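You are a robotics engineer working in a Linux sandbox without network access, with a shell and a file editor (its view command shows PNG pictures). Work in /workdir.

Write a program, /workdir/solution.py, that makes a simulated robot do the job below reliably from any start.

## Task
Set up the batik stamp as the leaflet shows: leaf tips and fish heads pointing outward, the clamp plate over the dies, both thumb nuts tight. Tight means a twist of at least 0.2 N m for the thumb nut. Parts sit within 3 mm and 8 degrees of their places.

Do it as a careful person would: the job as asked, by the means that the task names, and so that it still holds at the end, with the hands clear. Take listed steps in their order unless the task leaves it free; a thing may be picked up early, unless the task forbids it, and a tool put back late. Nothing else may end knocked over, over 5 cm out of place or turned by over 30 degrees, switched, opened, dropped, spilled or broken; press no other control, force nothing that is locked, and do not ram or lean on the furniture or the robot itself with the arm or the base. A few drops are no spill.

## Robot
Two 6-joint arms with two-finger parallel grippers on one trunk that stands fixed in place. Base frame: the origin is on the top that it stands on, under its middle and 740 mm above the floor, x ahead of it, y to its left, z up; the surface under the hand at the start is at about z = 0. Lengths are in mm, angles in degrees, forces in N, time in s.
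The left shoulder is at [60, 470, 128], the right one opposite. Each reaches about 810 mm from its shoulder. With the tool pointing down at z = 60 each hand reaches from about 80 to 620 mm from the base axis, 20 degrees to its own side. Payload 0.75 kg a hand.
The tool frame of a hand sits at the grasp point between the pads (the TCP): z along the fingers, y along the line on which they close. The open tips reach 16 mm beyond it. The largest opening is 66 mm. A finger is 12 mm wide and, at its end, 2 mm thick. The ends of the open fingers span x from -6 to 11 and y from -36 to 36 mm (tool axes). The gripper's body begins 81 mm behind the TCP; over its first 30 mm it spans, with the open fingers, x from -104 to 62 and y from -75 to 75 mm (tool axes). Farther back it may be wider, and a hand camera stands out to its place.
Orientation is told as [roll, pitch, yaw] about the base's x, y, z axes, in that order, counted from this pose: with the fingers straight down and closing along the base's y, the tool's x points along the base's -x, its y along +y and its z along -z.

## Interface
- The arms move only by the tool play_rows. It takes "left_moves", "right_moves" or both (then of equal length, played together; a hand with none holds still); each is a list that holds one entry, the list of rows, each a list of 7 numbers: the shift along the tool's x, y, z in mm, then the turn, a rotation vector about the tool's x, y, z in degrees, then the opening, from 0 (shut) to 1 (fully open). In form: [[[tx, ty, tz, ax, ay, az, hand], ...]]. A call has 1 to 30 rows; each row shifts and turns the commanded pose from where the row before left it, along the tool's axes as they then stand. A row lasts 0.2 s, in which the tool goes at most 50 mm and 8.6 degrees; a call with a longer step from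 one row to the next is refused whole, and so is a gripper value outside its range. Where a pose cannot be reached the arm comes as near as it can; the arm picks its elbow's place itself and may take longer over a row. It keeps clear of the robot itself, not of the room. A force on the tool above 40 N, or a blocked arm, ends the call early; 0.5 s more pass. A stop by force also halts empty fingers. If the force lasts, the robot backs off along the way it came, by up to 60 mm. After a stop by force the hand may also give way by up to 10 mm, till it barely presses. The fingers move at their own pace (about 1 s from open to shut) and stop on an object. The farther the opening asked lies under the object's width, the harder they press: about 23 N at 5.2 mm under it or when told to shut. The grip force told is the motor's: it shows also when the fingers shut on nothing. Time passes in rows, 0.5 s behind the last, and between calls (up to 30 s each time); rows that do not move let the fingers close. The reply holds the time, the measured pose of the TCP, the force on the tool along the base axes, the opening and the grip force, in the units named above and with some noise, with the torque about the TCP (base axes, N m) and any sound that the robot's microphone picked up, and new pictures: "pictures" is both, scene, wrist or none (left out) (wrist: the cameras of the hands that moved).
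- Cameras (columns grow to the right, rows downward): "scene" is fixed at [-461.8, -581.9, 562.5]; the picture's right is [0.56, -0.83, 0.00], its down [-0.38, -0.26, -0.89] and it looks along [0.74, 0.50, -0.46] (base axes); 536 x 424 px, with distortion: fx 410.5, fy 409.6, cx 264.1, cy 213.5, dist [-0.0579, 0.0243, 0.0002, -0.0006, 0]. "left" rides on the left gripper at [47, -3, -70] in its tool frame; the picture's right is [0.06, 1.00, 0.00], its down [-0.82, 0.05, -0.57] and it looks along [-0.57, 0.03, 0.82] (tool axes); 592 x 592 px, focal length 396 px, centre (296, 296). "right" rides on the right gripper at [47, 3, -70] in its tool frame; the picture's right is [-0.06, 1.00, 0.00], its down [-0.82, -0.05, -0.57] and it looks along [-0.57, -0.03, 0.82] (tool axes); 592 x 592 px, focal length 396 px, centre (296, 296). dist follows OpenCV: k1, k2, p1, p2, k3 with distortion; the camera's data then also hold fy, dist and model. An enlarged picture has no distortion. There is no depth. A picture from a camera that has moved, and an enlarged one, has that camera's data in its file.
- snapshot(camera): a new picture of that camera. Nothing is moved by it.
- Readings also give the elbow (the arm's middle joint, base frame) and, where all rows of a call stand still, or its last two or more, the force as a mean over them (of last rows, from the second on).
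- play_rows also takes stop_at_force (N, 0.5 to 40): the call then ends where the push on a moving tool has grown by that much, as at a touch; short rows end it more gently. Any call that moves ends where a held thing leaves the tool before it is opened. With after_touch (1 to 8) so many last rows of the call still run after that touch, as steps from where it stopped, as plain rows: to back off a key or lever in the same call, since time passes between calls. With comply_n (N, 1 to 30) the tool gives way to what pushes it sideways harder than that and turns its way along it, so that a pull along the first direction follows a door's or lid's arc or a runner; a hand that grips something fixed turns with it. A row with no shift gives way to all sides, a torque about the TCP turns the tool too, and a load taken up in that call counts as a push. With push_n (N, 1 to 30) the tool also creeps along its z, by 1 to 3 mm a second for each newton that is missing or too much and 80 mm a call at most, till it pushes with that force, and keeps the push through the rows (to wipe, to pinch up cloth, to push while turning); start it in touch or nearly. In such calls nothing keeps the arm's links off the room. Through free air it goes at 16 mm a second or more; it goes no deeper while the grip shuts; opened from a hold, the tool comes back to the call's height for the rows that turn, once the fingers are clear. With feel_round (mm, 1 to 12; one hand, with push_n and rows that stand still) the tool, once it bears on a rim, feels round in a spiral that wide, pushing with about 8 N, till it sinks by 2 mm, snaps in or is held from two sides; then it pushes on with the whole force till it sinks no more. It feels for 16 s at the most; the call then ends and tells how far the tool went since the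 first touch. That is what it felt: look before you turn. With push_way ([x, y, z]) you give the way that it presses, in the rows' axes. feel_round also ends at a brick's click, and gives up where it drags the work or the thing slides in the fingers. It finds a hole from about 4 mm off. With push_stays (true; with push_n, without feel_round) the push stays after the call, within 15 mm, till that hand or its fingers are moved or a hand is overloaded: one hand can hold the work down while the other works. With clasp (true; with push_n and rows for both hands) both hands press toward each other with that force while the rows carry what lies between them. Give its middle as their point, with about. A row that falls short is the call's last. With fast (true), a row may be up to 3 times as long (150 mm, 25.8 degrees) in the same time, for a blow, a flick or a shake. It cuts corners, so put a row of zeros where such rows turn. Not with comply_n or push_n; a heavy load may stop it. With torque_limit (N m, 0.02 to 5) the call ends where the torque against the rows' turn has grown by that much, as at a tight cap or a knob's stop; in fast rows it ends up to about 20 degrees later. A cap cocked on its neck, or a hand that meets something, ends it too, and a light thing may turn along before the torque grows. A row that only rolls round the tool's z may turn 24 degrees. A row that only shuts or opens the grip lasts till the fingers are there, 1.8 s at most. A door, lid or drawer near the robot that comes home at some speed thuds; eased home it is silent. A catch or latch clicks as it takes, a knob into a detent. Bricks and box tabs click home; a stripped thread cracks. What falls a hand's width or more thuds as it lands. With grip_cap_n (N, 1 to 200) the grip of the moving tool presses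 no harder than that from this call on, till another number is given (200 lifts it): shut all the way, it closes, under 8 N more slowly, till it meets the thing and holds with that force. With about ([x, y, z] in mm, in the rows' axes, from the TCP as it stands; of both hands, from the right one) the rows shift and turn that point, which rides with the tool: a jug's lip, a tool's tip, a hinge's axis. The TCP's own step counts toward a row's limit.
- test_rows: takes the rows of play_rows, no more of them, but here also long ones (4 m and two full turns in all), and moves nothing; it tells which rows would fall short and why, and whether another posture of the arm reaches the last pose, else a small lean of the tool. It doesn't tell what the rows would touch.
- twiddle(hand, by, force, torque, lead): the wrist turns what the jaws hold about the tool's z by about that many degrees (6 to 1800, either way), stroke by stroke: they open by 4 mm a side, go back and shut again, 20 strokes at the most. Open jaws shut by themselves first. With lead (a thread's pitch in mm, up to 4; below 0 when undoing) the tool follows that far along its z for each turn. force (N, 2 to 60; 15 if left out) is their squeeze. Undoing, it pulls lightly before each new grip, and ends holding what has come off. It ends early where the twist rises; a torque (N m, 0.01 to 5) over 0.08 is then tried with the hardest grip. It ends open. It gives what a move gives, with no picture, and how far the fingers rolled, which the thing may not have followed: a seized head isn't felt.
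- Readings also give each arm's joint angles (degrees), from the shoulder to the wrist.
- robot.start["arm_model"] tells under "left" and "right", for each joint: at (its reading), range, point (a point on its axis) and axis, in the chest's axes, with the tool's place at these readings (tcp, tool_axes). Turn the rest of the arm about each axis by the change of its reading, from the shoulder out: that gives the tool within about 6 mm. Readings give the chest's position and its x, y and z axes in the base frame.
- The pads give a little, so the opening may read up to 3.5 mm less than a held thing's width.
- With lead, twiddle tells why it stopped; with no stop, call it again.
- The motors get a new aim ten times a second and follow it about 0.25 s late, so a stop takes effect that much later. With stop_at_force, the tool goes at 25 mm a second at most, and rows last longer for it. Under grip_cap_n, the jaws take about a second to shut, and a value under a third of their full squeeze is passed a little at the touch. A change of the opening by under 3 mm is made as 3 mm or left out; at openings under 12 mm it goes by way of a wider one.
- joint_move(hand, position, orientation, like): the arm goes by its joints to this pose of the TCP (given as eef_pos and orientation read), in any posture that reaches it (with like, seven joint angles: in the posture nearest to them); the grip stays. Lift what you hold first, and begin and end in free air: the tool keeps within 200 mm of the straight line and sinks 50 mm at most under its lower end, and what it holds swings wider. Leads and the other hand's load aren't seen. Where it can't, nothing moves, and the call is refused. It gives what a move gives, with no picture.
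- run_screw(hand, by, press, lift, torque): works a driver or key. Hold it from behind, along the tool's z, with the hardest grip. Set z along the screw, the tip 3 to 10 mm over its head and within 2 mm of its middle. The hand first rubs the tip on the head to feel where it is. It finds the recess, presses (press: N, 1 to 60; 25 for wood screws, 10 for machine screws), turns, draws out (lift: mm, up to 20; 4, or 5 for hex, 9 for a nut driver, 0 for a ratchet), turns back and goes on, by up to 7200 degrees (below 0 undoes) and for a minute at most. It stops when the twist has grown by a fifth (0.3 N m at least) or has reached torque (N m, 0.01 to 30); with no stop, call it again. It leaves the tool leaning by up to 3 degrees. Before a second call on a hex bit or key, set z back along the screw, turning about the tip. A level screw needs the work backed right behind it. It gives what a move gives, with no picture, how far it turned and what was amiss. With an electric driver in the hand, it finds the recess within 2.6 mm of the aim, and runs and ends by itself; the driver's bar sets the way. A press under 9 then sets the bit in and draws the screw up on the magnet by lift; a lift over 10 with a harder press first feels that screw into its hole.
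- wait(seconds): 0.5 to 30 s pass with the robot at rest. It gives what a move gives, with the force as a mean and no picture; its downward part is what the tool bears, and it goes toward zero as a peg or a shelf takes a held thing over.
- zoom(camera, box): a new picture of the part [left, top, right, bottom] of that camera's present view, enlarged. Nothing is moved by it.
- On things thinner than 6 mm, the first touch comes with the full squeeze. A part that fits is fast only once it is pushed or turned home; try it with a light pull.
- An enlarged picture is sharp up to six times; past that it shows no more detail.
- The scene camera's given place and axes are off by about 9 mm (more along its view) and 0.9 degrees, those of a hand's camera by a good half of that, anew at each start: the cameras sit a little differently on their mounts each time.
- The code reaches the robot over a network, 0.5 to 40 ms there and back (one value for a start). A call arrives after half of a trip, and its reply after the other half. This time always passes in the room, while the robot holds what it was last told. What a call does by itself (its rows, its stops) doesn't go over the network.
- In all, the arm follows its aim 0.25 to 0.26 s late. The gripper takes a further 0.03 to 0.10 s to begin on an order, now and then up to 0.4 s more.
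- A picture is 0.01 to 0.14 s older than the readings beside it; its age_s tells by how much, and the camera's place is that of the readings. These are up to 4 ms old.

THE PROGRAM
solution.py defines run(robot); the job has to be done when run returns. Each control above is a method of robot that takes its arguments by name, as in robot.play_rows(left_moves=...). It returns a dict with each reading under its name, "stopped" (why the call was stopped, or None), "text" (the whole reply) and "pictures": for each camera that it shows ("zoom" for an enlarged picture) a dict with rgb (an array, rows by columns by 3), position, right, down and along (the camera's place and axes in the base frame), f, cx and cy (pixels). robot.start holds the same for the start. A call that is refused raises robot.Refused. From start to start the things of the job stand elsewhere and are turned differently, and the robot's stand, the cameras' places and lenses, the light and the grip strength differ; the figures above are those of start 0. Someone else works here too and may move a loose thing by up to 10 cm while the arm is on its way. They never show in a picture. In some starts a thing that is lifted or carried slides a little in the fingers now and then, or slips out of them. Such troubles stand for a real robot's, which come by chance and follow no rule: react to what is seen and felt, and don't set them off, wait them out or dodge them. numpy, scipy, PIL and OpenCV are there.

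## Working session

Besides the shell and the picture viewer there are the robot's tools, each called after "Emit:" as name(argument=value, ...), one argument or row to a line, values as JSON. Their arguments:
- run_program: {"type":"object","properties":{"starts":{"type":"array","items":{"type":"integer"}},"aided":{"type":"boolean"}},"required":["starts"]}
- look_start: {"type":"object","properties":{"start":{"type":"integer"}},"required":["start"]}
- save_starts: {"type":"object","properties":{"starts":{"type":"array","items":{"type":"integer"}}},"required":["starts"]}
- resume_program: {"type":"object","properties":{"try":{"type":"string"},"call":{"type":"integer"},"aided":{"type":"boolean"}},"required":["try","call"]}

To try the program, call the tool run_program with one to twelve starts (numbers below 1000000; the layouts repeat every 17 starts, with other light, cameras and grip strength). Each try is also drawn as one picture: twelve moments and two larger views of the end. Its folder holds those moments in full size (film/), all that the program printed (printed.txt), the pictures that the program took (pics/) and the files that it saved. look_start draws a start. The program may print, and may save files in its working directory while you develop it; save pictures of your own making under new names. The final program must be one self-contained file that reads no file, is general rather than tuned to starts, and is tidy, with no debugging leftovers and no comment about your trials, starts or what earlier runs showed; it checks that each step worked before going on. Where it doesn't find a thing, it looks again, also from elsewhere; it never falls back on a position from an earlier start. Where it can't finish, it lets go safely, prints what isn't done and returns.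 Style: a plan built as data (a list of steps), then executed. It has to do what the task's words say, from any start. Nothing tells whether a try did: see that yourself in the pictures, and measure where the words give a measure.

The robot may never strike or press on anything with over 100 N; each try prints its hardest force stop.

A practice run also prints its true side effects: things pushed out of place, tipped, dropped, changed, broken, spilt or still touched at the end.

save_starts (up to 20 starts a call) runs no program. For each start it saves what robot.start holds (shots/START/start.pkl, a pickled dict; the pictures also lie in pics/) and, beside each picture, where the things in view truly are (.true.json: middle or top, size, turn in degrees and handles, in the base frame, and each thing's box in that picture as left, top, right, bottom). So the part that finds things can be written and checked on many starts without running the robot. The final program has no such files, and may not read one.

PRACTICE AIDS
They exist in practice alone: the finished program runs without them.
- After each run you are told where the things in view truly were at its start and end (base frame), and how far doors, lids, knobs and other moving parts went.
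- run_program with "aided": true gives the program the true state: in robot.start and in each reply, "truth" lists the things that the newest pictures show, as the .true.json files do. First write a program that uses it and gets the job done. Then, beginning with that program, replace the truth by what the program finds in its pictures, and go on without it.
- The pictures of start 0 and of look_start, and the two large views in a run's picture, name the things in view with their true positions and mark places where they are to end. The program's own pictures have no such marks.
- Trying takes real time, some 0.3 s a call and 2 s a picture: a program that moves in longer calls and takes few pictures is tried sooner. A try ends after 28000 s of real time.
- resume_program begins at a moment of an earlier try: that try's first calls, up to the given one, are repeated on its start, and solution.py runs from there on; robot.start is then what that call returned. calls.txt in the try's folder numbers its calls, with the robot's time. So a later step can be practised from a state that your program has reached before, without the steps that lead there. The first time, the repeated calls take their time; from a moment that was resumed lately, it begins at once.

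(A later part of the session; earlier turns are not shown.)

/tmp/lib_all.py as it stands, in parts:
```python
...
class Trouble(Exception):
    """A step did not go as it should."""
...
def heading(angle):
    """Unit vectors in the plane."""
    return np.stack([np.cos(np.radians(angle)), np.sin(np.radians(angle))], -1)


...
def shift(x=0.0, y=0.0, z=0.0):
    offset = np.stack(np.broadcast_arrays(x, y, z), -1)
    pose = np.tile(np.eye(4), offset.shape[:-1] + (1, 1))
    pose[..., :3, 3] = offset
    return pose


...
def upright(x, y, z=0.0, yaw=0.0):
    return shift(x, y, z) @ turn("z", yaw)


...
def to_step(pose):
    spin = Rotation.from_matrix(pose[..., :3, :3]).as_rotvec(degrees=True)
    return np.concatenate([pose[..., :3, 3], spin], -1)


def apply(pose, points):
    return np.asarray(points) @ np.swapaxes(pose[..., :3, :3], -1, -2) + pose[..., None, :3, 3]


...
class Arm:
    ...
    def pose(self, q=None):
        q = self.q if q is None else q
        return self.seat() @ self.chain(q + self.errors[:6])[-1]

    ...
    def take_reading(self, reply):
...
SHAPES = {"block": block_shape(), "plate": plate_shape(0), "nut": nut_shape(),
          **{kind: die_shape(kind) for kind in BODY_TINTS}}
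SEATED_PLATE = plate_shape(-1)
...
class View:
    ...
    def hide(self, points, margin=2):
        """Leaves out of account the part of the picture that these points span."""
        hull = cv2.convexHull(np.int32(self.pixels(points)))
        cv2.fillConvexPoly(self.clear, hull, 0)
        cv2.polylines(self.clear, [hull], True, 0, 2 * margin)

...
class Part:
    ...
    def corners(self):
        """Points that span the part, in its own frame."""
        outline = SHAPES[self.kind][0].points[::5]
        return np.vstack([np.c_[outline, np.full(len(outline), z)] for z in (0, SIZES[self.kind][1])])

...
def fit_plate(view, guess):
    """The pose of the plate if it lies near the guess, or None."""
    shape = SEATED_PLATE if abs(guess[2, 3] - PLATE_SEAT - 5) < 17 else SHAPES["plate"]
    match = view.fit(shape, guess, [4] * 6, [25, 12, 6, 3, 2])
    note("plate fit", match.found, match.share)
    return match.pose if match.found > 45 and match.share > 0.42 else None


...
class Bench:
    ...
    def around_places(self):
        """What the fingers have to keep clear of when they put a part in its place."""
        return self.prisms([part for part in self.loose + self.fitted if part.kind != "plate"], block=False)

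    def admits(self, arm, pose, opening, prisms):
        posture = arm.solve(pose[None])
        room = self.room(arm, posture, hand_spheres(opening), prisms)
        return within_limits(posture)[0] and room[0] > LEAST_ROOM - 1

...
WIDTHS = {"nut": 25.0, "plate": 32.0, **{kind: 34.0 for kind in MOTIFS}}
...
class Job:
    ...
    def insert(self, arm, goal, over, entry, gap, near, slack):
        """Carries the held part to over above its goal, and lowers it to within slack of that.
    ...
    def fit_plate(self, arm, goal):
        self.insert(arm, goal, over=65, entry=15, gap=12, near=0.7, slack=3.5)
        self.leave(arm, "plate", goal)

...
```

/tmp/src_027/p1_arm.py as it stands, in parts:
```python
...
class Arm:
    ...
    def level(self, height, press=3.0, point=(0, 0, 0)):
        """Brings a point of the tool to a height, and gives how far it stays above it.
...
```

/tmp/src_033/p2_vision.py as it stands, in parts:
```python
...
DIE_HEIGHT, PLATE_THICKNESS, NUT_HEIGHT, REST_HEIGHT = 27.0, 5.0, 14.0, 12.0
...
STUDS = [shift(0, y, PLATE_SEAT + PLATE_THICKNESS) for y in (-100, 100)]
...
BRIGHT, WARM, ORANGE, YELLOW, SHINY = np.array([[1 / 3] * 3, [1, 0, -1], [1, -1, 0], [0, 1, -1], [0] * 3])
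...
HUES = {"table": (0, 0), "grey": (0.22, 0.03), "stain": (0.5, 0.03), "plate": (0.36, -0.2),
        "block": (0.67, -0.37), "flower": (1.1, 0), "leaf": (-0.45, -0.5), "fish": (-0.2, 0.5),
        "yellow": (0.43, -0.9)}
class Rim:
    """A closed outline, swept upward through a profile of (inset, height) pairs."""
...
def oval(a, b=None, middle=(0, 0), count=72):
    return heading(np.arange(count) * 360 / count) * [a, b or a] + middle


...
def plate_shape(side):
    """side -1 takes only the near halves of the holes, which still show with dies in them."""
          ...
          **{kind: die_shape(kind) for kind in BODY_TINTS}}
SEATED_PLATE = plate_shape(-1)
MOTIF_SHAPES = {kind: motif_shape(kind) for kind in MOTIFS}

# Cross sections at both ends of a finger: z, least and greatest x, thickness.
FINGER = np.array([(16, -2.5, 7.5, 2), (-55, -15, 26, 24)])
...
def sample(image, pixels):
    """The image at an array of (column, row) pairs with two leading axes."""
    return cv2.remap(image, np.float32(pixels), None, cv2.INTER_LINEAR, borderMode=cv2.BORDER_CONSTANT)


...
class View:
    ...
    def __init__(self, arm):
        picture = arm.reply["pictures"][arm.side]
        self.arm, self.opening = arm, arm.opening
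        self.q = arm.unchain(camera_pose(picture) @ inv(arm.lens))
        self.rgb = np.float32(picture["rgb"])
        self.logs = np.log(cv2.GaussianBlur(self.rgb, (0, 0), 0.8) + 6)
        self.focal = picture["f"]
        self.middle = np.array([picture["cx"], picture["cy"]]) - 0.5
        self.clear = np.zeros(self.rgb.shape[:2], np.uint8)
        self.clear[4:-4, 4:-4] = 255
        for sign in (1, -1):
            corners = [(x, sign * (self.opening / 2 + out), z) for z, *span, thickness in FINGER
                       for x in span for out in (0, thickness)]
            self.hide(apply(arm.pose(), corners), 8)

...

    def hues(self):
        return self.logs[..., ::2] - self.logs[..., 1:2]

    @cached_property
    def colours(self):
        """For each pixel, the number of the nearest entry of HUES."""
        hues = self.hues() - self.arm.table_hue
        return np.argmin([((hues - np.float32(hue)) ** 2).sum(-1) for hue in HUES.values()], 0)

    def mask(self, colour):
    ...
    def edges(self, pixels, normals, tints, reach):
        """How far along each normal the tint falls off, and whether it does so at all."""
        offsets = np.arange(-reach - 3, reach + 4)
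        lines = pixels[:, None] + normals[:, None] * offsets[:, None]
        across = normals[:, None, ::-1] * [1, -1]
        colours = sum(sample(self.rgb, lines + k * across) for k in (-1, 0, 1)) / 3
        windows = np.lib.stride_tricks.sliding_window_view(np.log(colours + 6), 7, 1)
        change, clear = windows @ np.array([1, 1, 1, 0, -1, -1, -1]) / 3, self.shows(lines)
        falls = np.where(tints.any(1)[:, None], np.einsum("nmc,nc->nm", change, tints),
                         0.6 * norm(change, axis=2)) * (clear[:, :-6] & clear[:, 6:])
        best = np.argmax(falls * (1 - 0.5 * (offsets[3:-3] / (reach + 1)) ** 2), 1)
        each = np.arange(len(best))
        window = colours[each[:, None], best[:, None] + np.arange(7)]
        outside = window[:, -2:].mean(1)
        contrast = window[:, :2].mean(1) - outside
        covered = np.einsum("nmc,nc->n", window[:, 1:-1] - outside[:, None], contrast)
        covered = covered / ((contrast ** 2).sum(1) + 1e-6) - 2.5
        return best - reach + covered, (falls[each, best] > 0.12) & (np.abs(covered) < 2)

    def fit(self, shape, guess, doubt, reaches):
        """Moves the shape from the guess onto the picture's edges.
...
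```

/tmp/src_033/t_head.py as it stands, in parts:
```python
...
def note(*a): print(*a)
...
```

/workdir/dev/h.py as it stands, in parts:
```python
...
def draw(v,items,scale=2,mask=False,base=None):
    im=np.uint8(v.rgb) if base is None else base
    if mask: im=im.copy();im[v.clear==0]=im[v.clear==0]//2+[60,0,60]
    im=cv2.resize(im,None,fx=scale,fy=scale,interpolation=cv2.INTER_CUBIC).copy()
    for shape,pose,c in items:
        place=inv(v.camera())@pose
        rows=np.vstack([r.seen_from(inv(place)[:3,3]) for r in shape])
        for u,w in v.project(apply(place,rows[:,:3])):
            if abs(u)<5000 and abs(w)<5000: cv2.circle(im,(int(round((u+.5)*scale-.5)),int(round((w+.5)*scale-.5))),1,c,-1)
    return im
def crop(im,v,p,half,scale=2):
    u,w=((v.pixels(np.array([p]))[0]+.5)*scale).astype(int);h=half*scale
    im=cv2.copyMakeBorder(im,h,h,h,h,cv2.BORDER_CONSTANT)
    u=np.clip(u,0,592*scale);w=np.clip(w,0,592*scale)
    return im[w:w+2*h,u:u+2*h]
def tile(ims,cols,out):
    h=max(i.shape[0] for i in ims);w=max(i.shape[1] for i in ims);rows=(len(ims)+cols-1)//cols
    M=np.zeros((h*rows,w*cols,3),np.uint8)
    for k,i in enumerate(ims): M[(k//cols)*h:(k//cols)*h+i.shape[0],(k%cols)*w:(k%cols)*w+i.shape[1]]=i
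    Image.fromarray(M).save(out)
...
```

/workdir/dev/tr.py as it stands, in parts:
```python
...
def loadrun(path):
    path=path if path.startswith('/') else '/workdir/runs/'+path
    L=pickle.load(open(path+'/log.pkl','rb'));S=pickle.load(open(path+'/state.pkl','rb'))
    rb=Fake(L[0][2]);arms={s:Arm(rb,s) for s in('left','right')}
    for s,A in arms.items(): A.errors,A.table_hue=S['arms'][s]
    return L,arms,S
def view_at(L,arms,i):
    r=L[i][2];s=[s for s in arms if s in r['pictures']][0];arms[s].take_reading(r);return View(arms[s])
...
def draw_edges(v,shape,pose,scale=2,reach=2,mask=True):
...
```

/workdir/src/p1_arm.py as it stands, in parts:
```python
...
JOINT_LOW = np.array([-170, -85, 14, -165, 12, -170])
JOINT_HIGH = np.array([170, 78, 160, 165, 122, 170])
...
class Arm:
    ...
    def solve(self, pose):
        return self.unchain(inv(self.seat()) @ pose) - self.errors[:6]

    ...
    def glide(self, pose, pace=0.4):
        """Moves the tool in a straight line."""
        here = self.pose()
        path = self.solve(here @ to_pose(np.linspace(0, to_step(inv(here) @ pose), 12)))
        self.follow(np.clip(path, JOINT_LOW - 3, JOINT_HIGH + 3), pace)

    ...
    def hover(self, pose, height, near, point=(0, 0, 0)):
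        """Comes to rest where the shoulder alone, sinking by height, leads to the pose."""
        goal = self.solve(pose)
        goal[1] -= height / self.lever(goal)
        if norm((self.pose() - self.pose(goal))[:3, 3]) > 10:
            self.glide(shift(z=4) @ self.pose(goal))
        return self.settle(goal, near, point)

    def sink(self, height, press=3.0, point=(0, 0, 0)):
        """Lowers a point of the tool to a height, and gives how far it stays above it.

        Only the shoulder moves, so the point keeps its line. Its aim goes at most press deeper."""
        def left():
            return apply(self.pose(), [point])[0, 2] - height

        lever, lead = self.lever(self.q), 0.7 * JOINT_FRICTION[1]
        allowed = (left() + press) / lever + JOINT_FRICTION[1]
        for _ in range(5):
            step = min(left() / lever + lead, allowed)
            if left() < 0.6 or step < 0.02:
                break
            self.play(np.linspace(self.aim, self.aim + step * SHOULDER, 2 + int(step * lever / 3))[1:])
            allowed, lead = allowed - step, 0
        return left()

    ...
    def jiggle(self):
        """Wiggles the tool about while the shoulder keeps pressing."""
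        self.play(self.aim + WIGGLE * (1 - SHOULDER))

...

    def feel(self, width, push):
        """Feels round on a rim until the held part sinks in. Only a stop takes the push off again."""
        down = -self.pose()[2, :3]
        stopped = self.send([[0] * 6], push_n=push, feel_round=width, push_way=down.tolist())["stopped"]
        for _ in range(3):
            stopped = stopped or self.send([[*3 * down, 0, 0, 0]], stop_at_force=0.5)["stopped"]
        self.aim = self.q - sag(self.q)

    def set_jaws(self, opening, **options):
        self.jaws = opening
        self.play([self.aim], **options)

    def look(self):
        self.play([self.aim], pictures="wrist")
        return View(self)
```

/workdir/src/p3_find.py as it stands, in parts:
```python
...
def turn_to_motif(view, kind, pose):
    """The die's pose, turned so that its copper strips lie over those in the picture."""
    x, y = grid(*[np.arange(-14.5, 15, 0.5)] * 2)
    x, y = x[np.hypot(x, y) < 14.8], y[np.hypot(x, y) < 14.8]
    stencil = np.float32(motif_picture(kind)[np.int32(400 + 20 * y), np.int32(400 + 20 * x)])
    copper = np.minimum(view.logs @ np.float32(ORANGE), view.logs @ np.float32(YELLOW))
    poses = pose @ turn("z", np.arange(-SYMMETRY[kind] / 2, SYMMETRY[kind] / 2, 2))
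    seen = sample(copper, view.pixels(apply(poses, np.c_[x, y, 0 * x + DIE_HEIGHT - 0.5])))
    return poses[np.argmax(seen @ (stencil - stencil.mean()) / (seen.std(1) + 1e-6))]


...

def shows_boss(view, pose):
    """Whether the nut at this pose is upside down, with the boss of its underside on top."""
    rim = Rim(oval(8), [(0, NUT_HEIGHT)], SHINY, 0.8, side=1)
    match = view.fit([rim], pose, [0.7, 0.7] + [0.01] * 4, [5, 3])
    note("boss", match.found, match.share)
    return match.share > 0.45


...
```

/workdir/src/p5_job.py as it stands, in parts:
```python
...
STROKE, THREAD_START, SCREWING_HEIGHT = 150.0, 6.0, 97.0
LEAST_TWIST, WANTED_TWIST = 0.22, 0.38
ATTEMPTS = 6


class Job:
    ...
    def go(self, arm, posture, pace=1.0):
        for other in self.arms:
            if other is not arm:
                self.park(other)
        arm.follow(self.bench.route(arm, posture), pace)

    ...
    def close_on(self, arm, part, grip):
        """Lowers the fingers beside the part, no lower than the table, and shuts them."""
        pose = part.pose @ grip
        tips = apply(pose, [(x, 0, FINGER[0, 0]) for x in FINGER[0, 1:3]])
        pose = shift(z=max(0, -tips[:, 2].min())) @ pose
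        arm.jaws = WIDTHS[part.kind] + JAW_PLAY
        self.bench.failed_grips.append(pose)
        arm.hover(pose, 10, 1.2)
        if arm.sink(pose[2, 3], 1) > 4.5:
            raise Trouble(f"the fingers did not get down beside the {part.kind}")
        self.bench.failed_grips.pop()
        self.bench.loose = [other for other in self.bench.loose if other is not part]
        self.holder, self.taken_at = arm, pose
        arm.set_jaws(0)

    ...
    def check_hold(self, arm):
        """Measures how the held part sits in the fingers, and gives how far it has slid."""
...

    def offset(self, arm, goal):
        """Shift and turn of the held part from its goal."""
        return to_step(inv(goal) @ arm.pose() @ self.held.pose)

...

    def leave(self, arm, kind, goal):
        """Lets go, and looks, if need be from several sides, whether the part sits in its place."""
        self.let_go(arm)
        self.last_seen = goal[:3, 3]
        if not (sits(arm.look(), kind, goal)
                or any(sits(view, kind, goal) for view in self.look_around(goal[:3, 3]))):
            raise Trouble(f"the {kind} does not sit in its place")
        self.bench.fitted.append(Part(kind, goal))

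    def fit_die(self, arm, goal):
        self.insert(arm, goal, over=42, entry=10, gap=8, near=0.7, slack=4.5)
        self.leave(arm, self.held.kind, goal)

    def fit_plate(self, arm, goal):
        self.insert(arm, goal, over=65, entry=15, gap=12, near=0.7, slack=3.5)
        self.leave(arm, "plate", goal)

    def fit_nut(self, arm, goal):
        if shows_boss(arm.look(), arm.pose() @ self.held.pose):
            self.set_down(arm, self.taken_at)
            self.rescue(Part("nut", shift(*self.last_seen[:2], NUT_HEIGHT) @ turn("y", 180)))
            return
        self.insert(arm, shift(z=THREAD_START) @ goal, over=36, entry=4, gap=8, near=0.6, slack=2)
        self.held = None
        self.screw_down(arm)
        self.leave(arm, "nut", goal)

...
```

```bash
cd /workdir/dev && for s in 44 45 46 47 48 51 53 54; do awk '/STEP fit the clamp/{f=1} /STEP fit and/{f=0} f&&(/sunk/||/sits/){l=p; p=$0} END{print l; print p}' ../runs/034_start$s/notes.txt | cut -c1-100; done; cat > /tmp/v3.py <<'E'
import sys,re; sys.path.insert(0,'/workdir/dev')
from tr import *
LIB.note=lambda *a:None
run='034_start45';L,arms,S=loadrun(run);N=open('/workdir/runs/%s/notes.txt'%run).read().split('\n')
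ims=[];B=S['block']
c=[int(l.split()[0]) for l in N if 'sits plate' in l][0];v=view_at(L,arms,c);P=fit_plate(v,B@shift(z=70));print(to_step(inv(B)@P))
ims.append(draw_edges(v,SEATED_PLATE,P,1,mask=False))
c=[int(l.split()[0]) for l in N if 'hold plate' in l][-2];v=view_at(L,arms,c);P=fit_plate(v,B@shift(z=97));print(c,to_step(inv(B)@P))
ims.append(draw_edges(v,SHAPES['plate'],P,1,mask=False))
for c in [int(l.split()[0]) for l in N if 'hold nut' in l]:
    v=view_at(L,arms,c)
    if 125<v.arm.pose()[2,3]<150: ims.append(draw(v,[(SEATED_PLATE,B@shift(z=70),(255,0,0))],1))
tile(ims,2,'/tmp/a.png')
E
python /tmp/v3.py
```

```text
350 sunk [-0.55 -1.17  1.8   0.03  0.81 -0.23] [-4.6 -4.6  5.4]
353 sits plate [-0.42 -1.22  0.81 -0.38 -0.07 -0.32]
269 sunk [-1.01 -1.44  1.92 -0.83  0.82 -0.07] [-3.4 -7.6  6. ]
272 sits plate [-1.13 -0.96  1.01 -0.34 -0.01 -0.31]
282 sunk [-1.05 -1.31  2.05 -0.1   1.32  0.39] [-3.5 -1.6  7. ]
285 sits plate [-1.07 -1.12  0.95 -0.38 -0.03 -0.05]
243 sunk [-0.67 -1.39  0.92  0.09  0.57  0.09] [-2.  -5.8  4.1]
246 sits plate [-0.74 -1.35  0.58 -0.3   0.12 -0.04]
246 sunk [-0.68 -1.5   1.53 -0.11  0.82  0.2 ] [-2.1 -3.3  4.1]
249 sits plate [-0.64 -1.31  0.75 -0.32  0.01 -0.1 ]
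284 sunk [-0.66 -1.95  2.53 -0.97  1.51  0.32] [-5.4 -8.5 13.2]
287 sits plate [-0.53 -1.46  1.39 -0.41 -0.03 -0.13]
240 sunk [-1.58 -0.64  1.7   0.29  0.83  0.03] [-2.9 -4.2  4.3]
243 sits plate [-1.04 -0.72  1.02 -0.37 -0.05 -0.18]
314 sunk [ 0.39  1.37  1.94 -0.51 -0.98  0.08] [-2.2 -3.8  4.1]
317 sits plate [ 0.82  1.36  0.82  0.28 -0.27  0.05]
[-1.13 -0.96 71.01 -0.34 -0.01 -0.31]
265 [-0.12  0.69 99.66  1.49 -0.69  0.01]
```

View /tmp/a.png

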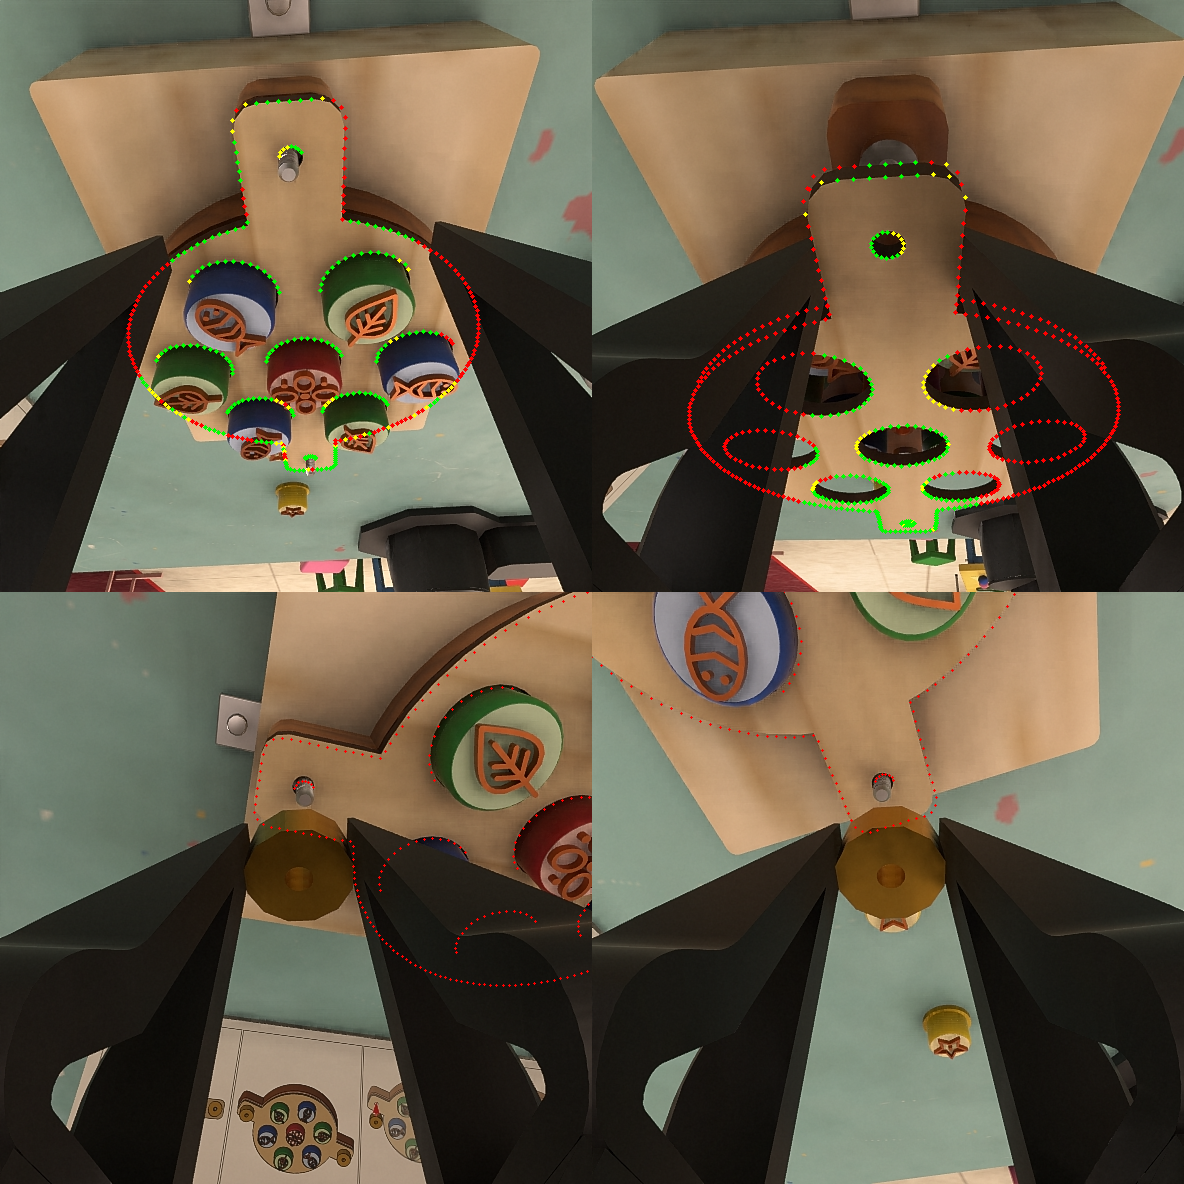

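```bash
cd /workdir/dev && cat > /tmp/s6.py <<'E'
import sys,glob,re; sys.path.insert(0,'/workdir/dev')
from tr import *
R={'pick':[],'look':[],'put':[]}
for p in sorted(glob.glob('/workdir/runs/034*/log.pkl')):
    L,arms,S=loadrun(p[:-8]);N=open(p[:-8]+'/notes.txt').read().split('\n')
    caught={int(l.split()[0]) for l in N if ' caught ' in l}
    def info(i):
        n,k,r=L[i]
        if isinstance(r,str) or not k: return None
        s='left' if 'left_moves' in k else 'right';rows=np.array(k[s+'_moves'][0]);arms[s].take_reading(r)
        return s,rows,arms[s].q.copy(),bool(r.get('pictures')),arms[s].force
    def drift(A,q0,q1):
        a,b=apply(A.pose(np.array([q0,np.r_[q1[0],q0[1],q1[2:]]])),[(2,0,22)])[:,0]
        u=(a-A.shoulder)[:2];u/=norm(u);d=b-a
        return np.r_[d[:2]@u,d[:2]@[-u[1],u[0]],norm((a-A.shoulder)[:2]),q1-q0]
    for i in range(62,len(L)-4):
        a,b,c=info(i),info(i+1),info(i+2)
        if not(a and b and c) or len(a[1])!=11 or a[1][2,0]*a[1][3,0]>=0: continue
        A=arms[a[0]]
        if not b[3] and 2<len(b[1])<11 and a[1][0,6]>0.3: R['pick'].append(drift(A,a[2],b[2]))
        if b[3]:
            R['look'].append(drift(A,a[2],b[2]))
            if 2<len(c[1])<11 and A.pose(c[2])[2,3]<A.pose(b[2])[2,3]-3: R['put'].append(np.r_[drift(A,b[2],c[2]),bool({i+2,i+3,i+4}&caught)])
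for k in R:
    r=np.array(R[k]);print(k,len(r),'\n mean',r.mean(0),'\n sd',r.std(0))
r=np.array(R['put']);print(r[r[:,-1]>0][:,[0,1,2,3,4,5,6,7]].round(1)[:14])
r=np.array(R['pick']);print(r[:16,[0,1,2,3,4,5,6,7]].round(2))
E
python /tmp/s6.py
```

```text
pick 92 
 mean [  0.37  -0.01 374.09  -0.     1.64   0.     0.02  -0.1    0.01] 
 sd [  0.66   0.42 136.28   0.05   0.87   0.1    0.18   0.2    0.19]
look 119 
 mean [  0.03  -0.02 480.38   0.    -0.    -0.    -0.01  -0.01   0.  ] 
 sd [ 0.06  0.07 90.54  0.01  0.02  0.04  0.02  0.05  0.03]
put 95 
 mean [  0.67  -0.04 475.45  -0.03   1.76   0.02   0.01  -0.2   -0.01   0.26] 
 sd [ 0.79  1.5  91.87  0.29  0.96  0.5   0.25  0.89  0.1   0.44]
[[  0.2  -0.6 580.2  -0.    1.2  -0.2  -0.1   0.2]
 [  0.5   0.3 408.4  -0.1   1.4  -0.2   0.3   0.2]
 [  3.1   1.1 356.1   0.1   3.   -0.6   0.2   0.2]
 [  0.8   0.7 356.6   0.    2.9  -0.5   0.1   0.6]
 [  2.    0.2 356.8  -0.1   2.5  -0.5   0.2   0.3]
 [  1.2   0.5 516.6   0.    0.9   0.1   0.1  -0.4]
 [  0.1  -0.2 516.5   0.    1.1  -0.2  -0.1   0.2]
 [  1.    0.7 565.9  -0.    0.9  -0.1   0.2  -0.2]
 [  1.1   0.8 514.3   0.    0.8   0.1   0.1  -0.4]
 [  1.3   0.3 515.    0.    1.1  -0.4   0.1   0.2]
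 [  2.1   0.1 534.1  -0.1   1.1  -0.4   0.5  -0.1]
 [  0.5   0.4 542.9   0.1   1.   -0.   -0.1  -0.1]
 [  0.6   0.2 542.3  -0.    0.5   0.    0.1  -0.2]
 [  0.7  -0.3 558.7  -0.    0.8   0.   -0.   -0.2]]
[[  0.2   -0.04 344.52   0.01   1.2    0.03  -0.06  -0.09]
 [  0.74  -0.07 175.91   0.06   3.56  -0.07  -0.    -0.08]
 [  0.24  -0.16 513.66  -0.01   1.59  -0.05  -0.04   0.03]
 [ -0.19   0.74 486.26  -0.01   1.09   0.     0.25   0.04]
 [  0.43  -1.13 347.16   0.05   1.5    0.07  -0.96  -0.23]
 [  0.59   0.22 595.21  -0.01   0.8   -0.09   0.11  -0.03]
 [  0.75   0.11 411.31   0.01   1.28  -0.04   0.01  -0.13]
 [  0.17  -0.15 330.24  -0.03   1.51  -0.02   0.02  -0.01]
 [  0.43  -0.52 329.32  -0.04   1.57  -0.01  -0.07  -0.11]
 [  1.25   0.17 142.76  -0.03   3.74  -0.03   0.04  -0.28]
 [  1.13  -0.55 239.26   0.06   1.95  -0.09  -0.29  -0.12]
 [  0.92   0.04 262.87  -0.04   2.13   0.05   0.09  -0.33]
 [  0.11  -0.19 493.44  -0.02   1.29  -0.01  -0.02  -0.02]
 [ -0.34  -0.32 350.25   0.03   1.57   0.01  -0.16   0.06]
 [ -0.29   0.12 209.61   0.11   2.37   0.04  -0.09   0.01]
 [  0.16   0.03 428.68   0.02   1.16   0.03  -0.02  -0.1 ]]
```

```bash
cd /workdir && cp -r src /tmp/src_034 && python - <<'E'
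def sub(f,a,b):
    s=open(f).read(); assert s.count(a)==1,(f,a,s.count(a)); open(f,'w').write(s.replace(a,b))
def cut(f,a,b,new=''):
    s=open(f).read(); i=s.index(a); j=s.index(b,i); open(f,'w').write(s[:i]+new+s[j:])
f='src/p1_arm.py'
sub(f,'''        if norm((self.pose() - self.pose(goal))[:3, 3]) > 10:
''','''        if norm(to_step(inv(self.pose()) @ self.pose(goal)) / [10, 10, 10, 4, 4, 4]) > 1:
''')
cut(f,'    def feel(self','    def set_jaws')
sub(f,'def sink(self, height, press=3.0, point','def sink(self, height, press, point')
f='src/p2_vision.py'
sub(f,'''        self.rgb = np.float32(picture["rgb"])
        self.logs = np.log(cv2.GaussianBlur(self.rgb, (0, 0), 0.8) + 6)
        self.focal = picture["f"]
''','''        self.rgb, self.focal = picture["rgb"], picture["f"]
''')
sub(f,'''    def hues(self):
        return self.logs[..., ::2] - self.logs[..., 1:2]
''','''    def logs(self):
        return np.log(cv2.GaussianBlur(np.float32(self.rgb), (0, 0), 0.8) + 6)

    def hues(self):
        logs = self.logs()
        return logs[..., ::2] - logs[..., 1:2]
''')
sub(f,'''        return np.argmin([((hues - np.float32(hue)) ** 2).sum(-1) for hue in HUES.values()], 0)
''','''        return np.uint8(np.argmin([((hues - np.float32(hue)) ** 2).sum(-1) for hue in HUES.values()], 0))
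''')
sub(f,'''        across = normals[:, None, ::-1] * [1, -1]
        colours = sum(sample(self.rgb, lines''','''        rgb, across = np.float32(self.rgb), normals[:, None, ::-1] * [1, -1]
        colours = sum(sample(rgb, lines''')
sub(f,'''SEATED_PLATE = plate_shape(-1)
''','''SEATED_PLATE = plate_shape(-1)
STUD_SHAPE = [Rim(oval(3), [(0, 0), (0, 9), (0.7, 10)], -WARM, 0.6)]
BOSS_SHAPE = [Rim(oval(8), [(0, NUT_HEIGHT)], SHINY, 0.8, side=1)]
''')
f='src/p3_find.py'
sub(f,'''np.minimum(view.logs @ np.float32(ORANGE), view.logs @ np.float32(YELLOW))''','''(view.logs() @ np.float32([ORANGE, YELLOW]).T).min(-1)''')
sub(f,'''    rim = Rim(oval(8), [(0, NUT_HEIGHT)], SHINY, 0.8, side=1)
    match = view.fit([rim], pose,''','''    match = view.fit(BOSS_SHAPE, pose,''')
sub(f,'''def shows_boss(''','''def fit_stud(view, place):
    """The place of a nut, moved onto the stud where the view shows that."""
    match = view.fit(STUD_SHAPE, place, [2, 2] + [0.01] * 4, [10, 6, 3, 2])
    note("stud", match.found, match.share, (match.pose - place)[:2, 3])
    return match.pose if match.share > 0.5 else place


def shows_boss(''')
f='src/p5_job.py'
sub(f,'arm.sink(pose[2, 3], 1) > 4.5','arm.sink(pose[2, 3], 5) > 4.5')
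cut(f,'    def offset(self','    def leave(self','''    def carry_over(self, arm, goal, height):
        posture = arm.solve(shift(z=height) @ goal @ inv(self.held.pose))
        self.go(arm, posture.clip(JOINT_LOW, JOINT_HIGH), 0.7)
        self.check_hold(arm)

    def line_up(self, arm, entry):
        """Brings the held part to rest a little above the pose in which it enters its place."""
        for _ in range(4):
            kind, hold = self.held.kind, self.held.pose
            fingertips = apply(inv(hold), [(0, 0, FINGER[0, 0])])[0]
            if fingertips[2] < -7 or not self.bench.admits(
                    arm, entry @ inv(hold), WIDTHS[kind], self.bench.around_places()):
                raise Trouble(f"the {kind} has slid too far in the fingers")
            off = arm.hover(entry @ inv(hold), HOVER, 0.6, hold[:3, 3])
            note("hover", off)
            if self.check_hold(arm) < 1.2:
                break

    def ease_down(self, arm, goal, level, slack):
        """Lowers the held part to a level above its goal, jiggling it where it catches.

        Tells whether it got within slack of that level."""
        gripped = apply(inv(self.held.pose), [(0, 0, 10)]) * [1, 1, 0]
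        arm.sink(goal[2, 3] + level, 2, apply(self.held.pose, gripped)[0])
        for jiggles in range(3):
            if jiggles:
                note("caught", to_step(inv(goal) @ arm.pose() @ self.held.pose), arm.force)
                arm.jiggle()
            self.check_hold(arm)
            if (arm.pose() @ self.held.pose)[2, 3] < goal[2, 3] + level + slack:
                note("sunk", to_step(inv(goal) @ arm.pose() @ self.held.pose), arm.force)
                return True
        return False

    def insert(self, arm, goal, entry, stages):
        """Lowers the held part, which meets its pegs entry above the goal, through stages of level and slack."""
        for aside in SEEKING:
            self.line_up(arm, shift(*aside, entry) @ goal)
            if all(self.ease_down(arm, goal, level, slack) for level, slack in stages):
                return
            note("again")
            arm.glide(shift(z=HOVER + 4) @ arm.pose())
        raise Trouble(f"the {self.held.kind} does not go into its place")

''')
sub(f,'''        self.insert(arm, goal, over=42, entry=10, gap=8, near=0.7, slack=4.5)
''','''        self.carry_over(arm, goal, 42)
        self.insert(arm, goal, 10, [(6, 2.3), (0, 4.5)])
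''')
sub(f,'''        self.insert(arm, goal, over=65, entry=15, gap=12, near=0.7, slack=3.5)
''','''        self.carry_over(arm, goal, 65)
        self.insert(arm, goal, 19, [(15, 3), (0, 4.5)])
''')
sub(f,'''        self.insert(arm, shift(z=THREAD_START) @ goal, over=36, entry=4, gap=8, near=0.6, slack=2)
''','''        self.carry_over(arm, goal, 42)
        goal = fit_stud(arm.look(), goal)
        self.insert(arm, goal, 10, [(THREAD_START, 2)])
''')
sub(f,'''ATTEMPTS = 6
''','''# A part is lined up this high over its pegs: at first straight over them, then a little aside.
HOVER, SEEKING = 8.0, np.vstack([np.zeros((3, 2)), 1.2 * heading([0, 120, 240])])
ATTEMPTS = 10
''')
E
cd dev; sed -i 's/im=np.uint8(v.rgb) if base/im=np.array(v.rgb,np.uint8) if base/' h.py; cat > /tmp/s7.py <<'E'
import sys,glob,re; sys.path.insert(0,'/workdir/dev')
from tr import *
Q=[];LIB.note=lambda *a:Q.append(a);ims=[]
for p in sorted(glob.glob('/workdir/runs/034*/log.pkl')):
    L,arms,S=loadrun(p[:-8]);N=open(p[:-8]+'/notes.txt').read().split('\n');B=S['block'];out=[]
    print(L[5][2]['pictures']['left']['rgb'].dtype if L[5][2].get('pictures') else '',end='')
    for c in [int(l.split()[0]) for l in N if 'hold nut' in l]:
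        v=view_at(L,arms,c)
        if 125<v.arm.pose()[2,3]<150:
            g=min(B@np.array(STUDS),key=lambda g:norm(g[:2,3]-v.arm.pose()[:2,3]));P=fit_stud(v,g);out.append('%d %s y%+d %d %.2f %s'%(c,v.arm.side[0],g[1,3]-B[1,3],*Q[-1][1:]))
            ims.append(crop(draw_edges(v,STUD_SHAPE,P,5,mask=False),v,g[:3,3],25,5))
    print(p[14:25],out)
tile(ims,6,'/tmp/a.png')
E
python /tmp/s7.py
```

```text
034_start44 ['386 r y-99 14 0.45 [-0.55 -1.01]', '442 r y+99 16 0.52 [ 1.21 -0.22]']
034_start45 ['306 r y-99 15 0.48 [-0.82 -0.16]', '366 r y+99 19 0.61 [ 0.86 -0.25]']
034_start46 ['296 r y-99 15 0.48 [-0.93 -1.19]', '357 r y+99 21 0.68 [-0.21 -1.47]']
034_start47 ['258 r y-99 16 0.52 [0.8  2.08]', '340 l y+99 15 0.48 [-0.5  -1.46]']
034_start48 ['261 r y-99 15 0.48 [0.79 0.13]', '327 r y+99 15 0.48 [ 0.08 -0.48]']
034_start51 ['321 r y-99 20 0.65 [ 0.26 -0.18]', '381 r y+99 14 0.45 [-0.91 -0.7 ]']
034_start53 ['256 r y-99 19 0.61 [-0.4   0.04]', '318 l y+99 11 0.35 [2.36 0.29]']
034_start54 ['418 r y-99 21 0.68 [-0.22 -0.24]', '474 r y+99 14 0.45 [ 0.43 -0.27]']
```

View /tmp/a.png

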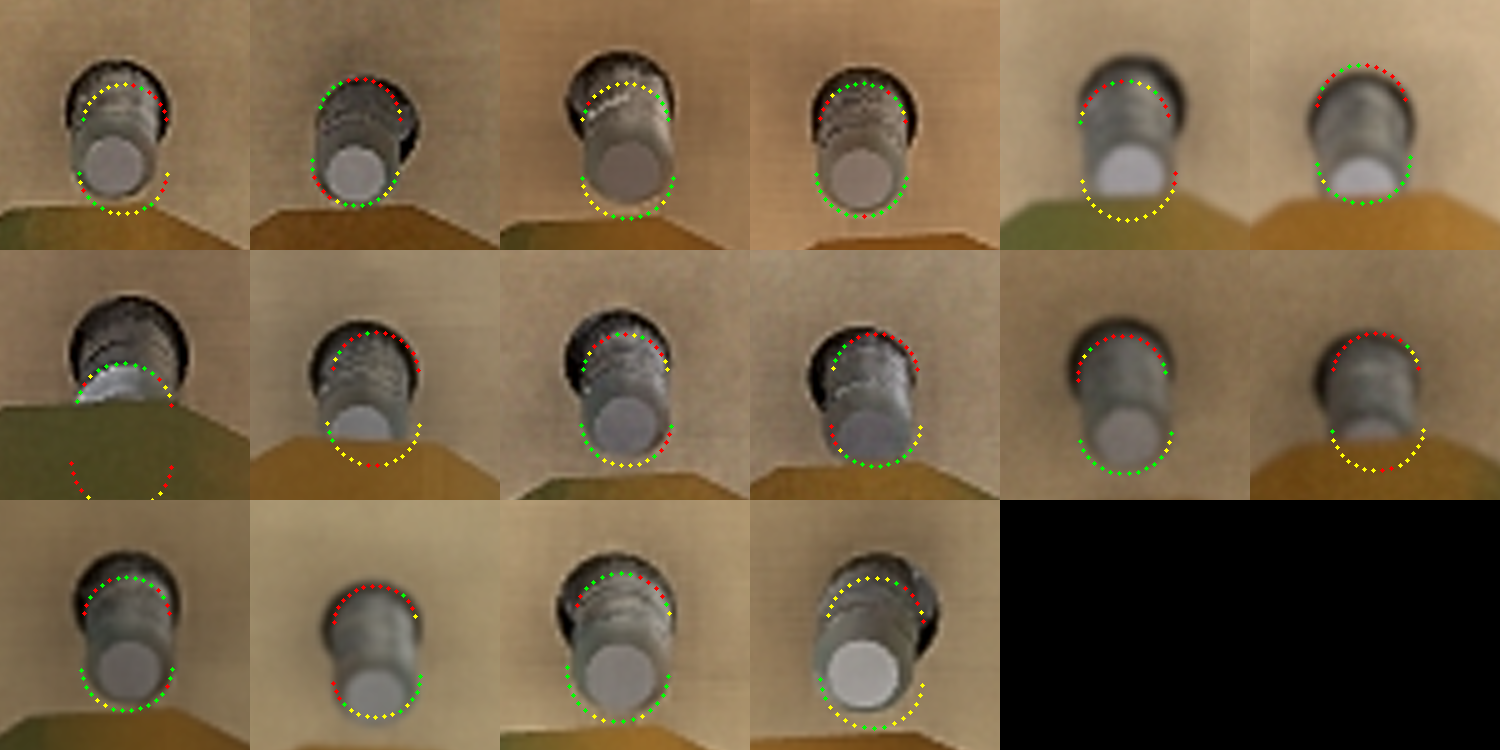

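```bash
cd /workdir/dev && cat > /tmp/s7.py <<'E'
import sys,glob,re; sys.path.insert(0,'/workdir/dev')
from tr import *
Q=[];LIB.note=lambda *a:Q.append(a);ims=[];V=[]
for p in sorted(glob.glob('/workdir/runs/034*/log.pkl')):
    L,arms,S=loadrun(p[:-8]);N=open(p[:-8]+'/notes.txt').read().split('\n');B=S['block'];out=[]
    for l in N:
        m=re.match(r'(\d+) hold nut \S+ \[[^\]]*\] \[([^\]]*)\]',l)
        if not m: continue
        v=view_at(L,arms,int(m.group(1)))
        if 125<v.arm.pose()[2,3]<150:
            nut=upright(*apply(v.arm.pose(),[np.array(m.group(2).split(),float)])[0])
            v.hide(apply(nut,Part('nut',nut).corners()))
            g=min(B@np.array(STUDS),key=lambda g:norm(g[:2,3]-v.arm.pose()[:2,3]));V.append((v,g,p[22:25],g[1,3]-B[1,3]))
for r,z in ((2.7,8),(2.85,8),(3,8),(2.85,7),(2.85,9)):
    sh=[Rim(oval(r),[(0,z),(r-2.05,10)],-WARM,0.4,side=-1)]
    M=[v.fit(sh,g,[2,2]+[.01]*4,[8,5,3,2]) for v,g,_,_ in V];print(r,z,np.array([m.share for m in M]).round(1))
sh=[Rim(oval(2.85),[(0,8),(0.8,10)],-WARM,0.4,side=-1)]
for v,g,n,y in V:
    m=v.fit(sh,g,[2,2]+[.01]*4,[8,5,3,2]);print(n,int(y),m.found,(m.pose-g)[:2,3],end='; ')
    ims.append(crop(draw_edges(v,sh,m.pose,5,mask=True),v,g[:3,3]+[0,0,5],25,5))
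tile(ims,6,'/tmp/a.png')
E
python /tmp/s7.py
```

```text
2.7 8 [0.  0.  0.  0.  0.  0.  0.  0.  0.  0.  0.4 0.  0.  0.  0.  0. ]
2.85 8 [0.  0.  0.  0.  0.  0.  0.  0.  0.  0.  0.7 0.  0.  0.  0.  0. ]
3 8 [0.  0.  0.  0.8 0.  0.  0.  0.  0.  0.  0.5 0.  0.  0.7 0.  0. ]
2.85 7 [0.  0.  0.  0.  0.  0.  0.  0.  0.  0.  0.5 0.  0.  0.  0.  0. ]
2.85 9 [0.  0.  0.  0.  0.  0.  0.  0.  0.  0.  0.6 0.  0.  0.  0.  0. ]
t44 -99 0 [0. 0.]; t44 99 0 [0. 0.]; t45 -99 0 [0. 0.]; t45 99 0 [1.27 0.54]; t46 -99 0 [0. 0.]; t46 99 0 [0. 0.]; t47 -99 0 [0. 0.]; t47 99 0 [0. 0.]; t48 -99 0 [0. 0.]; t48 99 0 [0. 0.]; t51 -99 10 [ 0.36 -0.59]; t51 99 0 [0. 0.]; t53 -99 0 [0. 0.]; t53 99 0 [1.01 0.49]; t54 -99 0 [0. 0.]; t54 99 0 [0. 0.]; 
```

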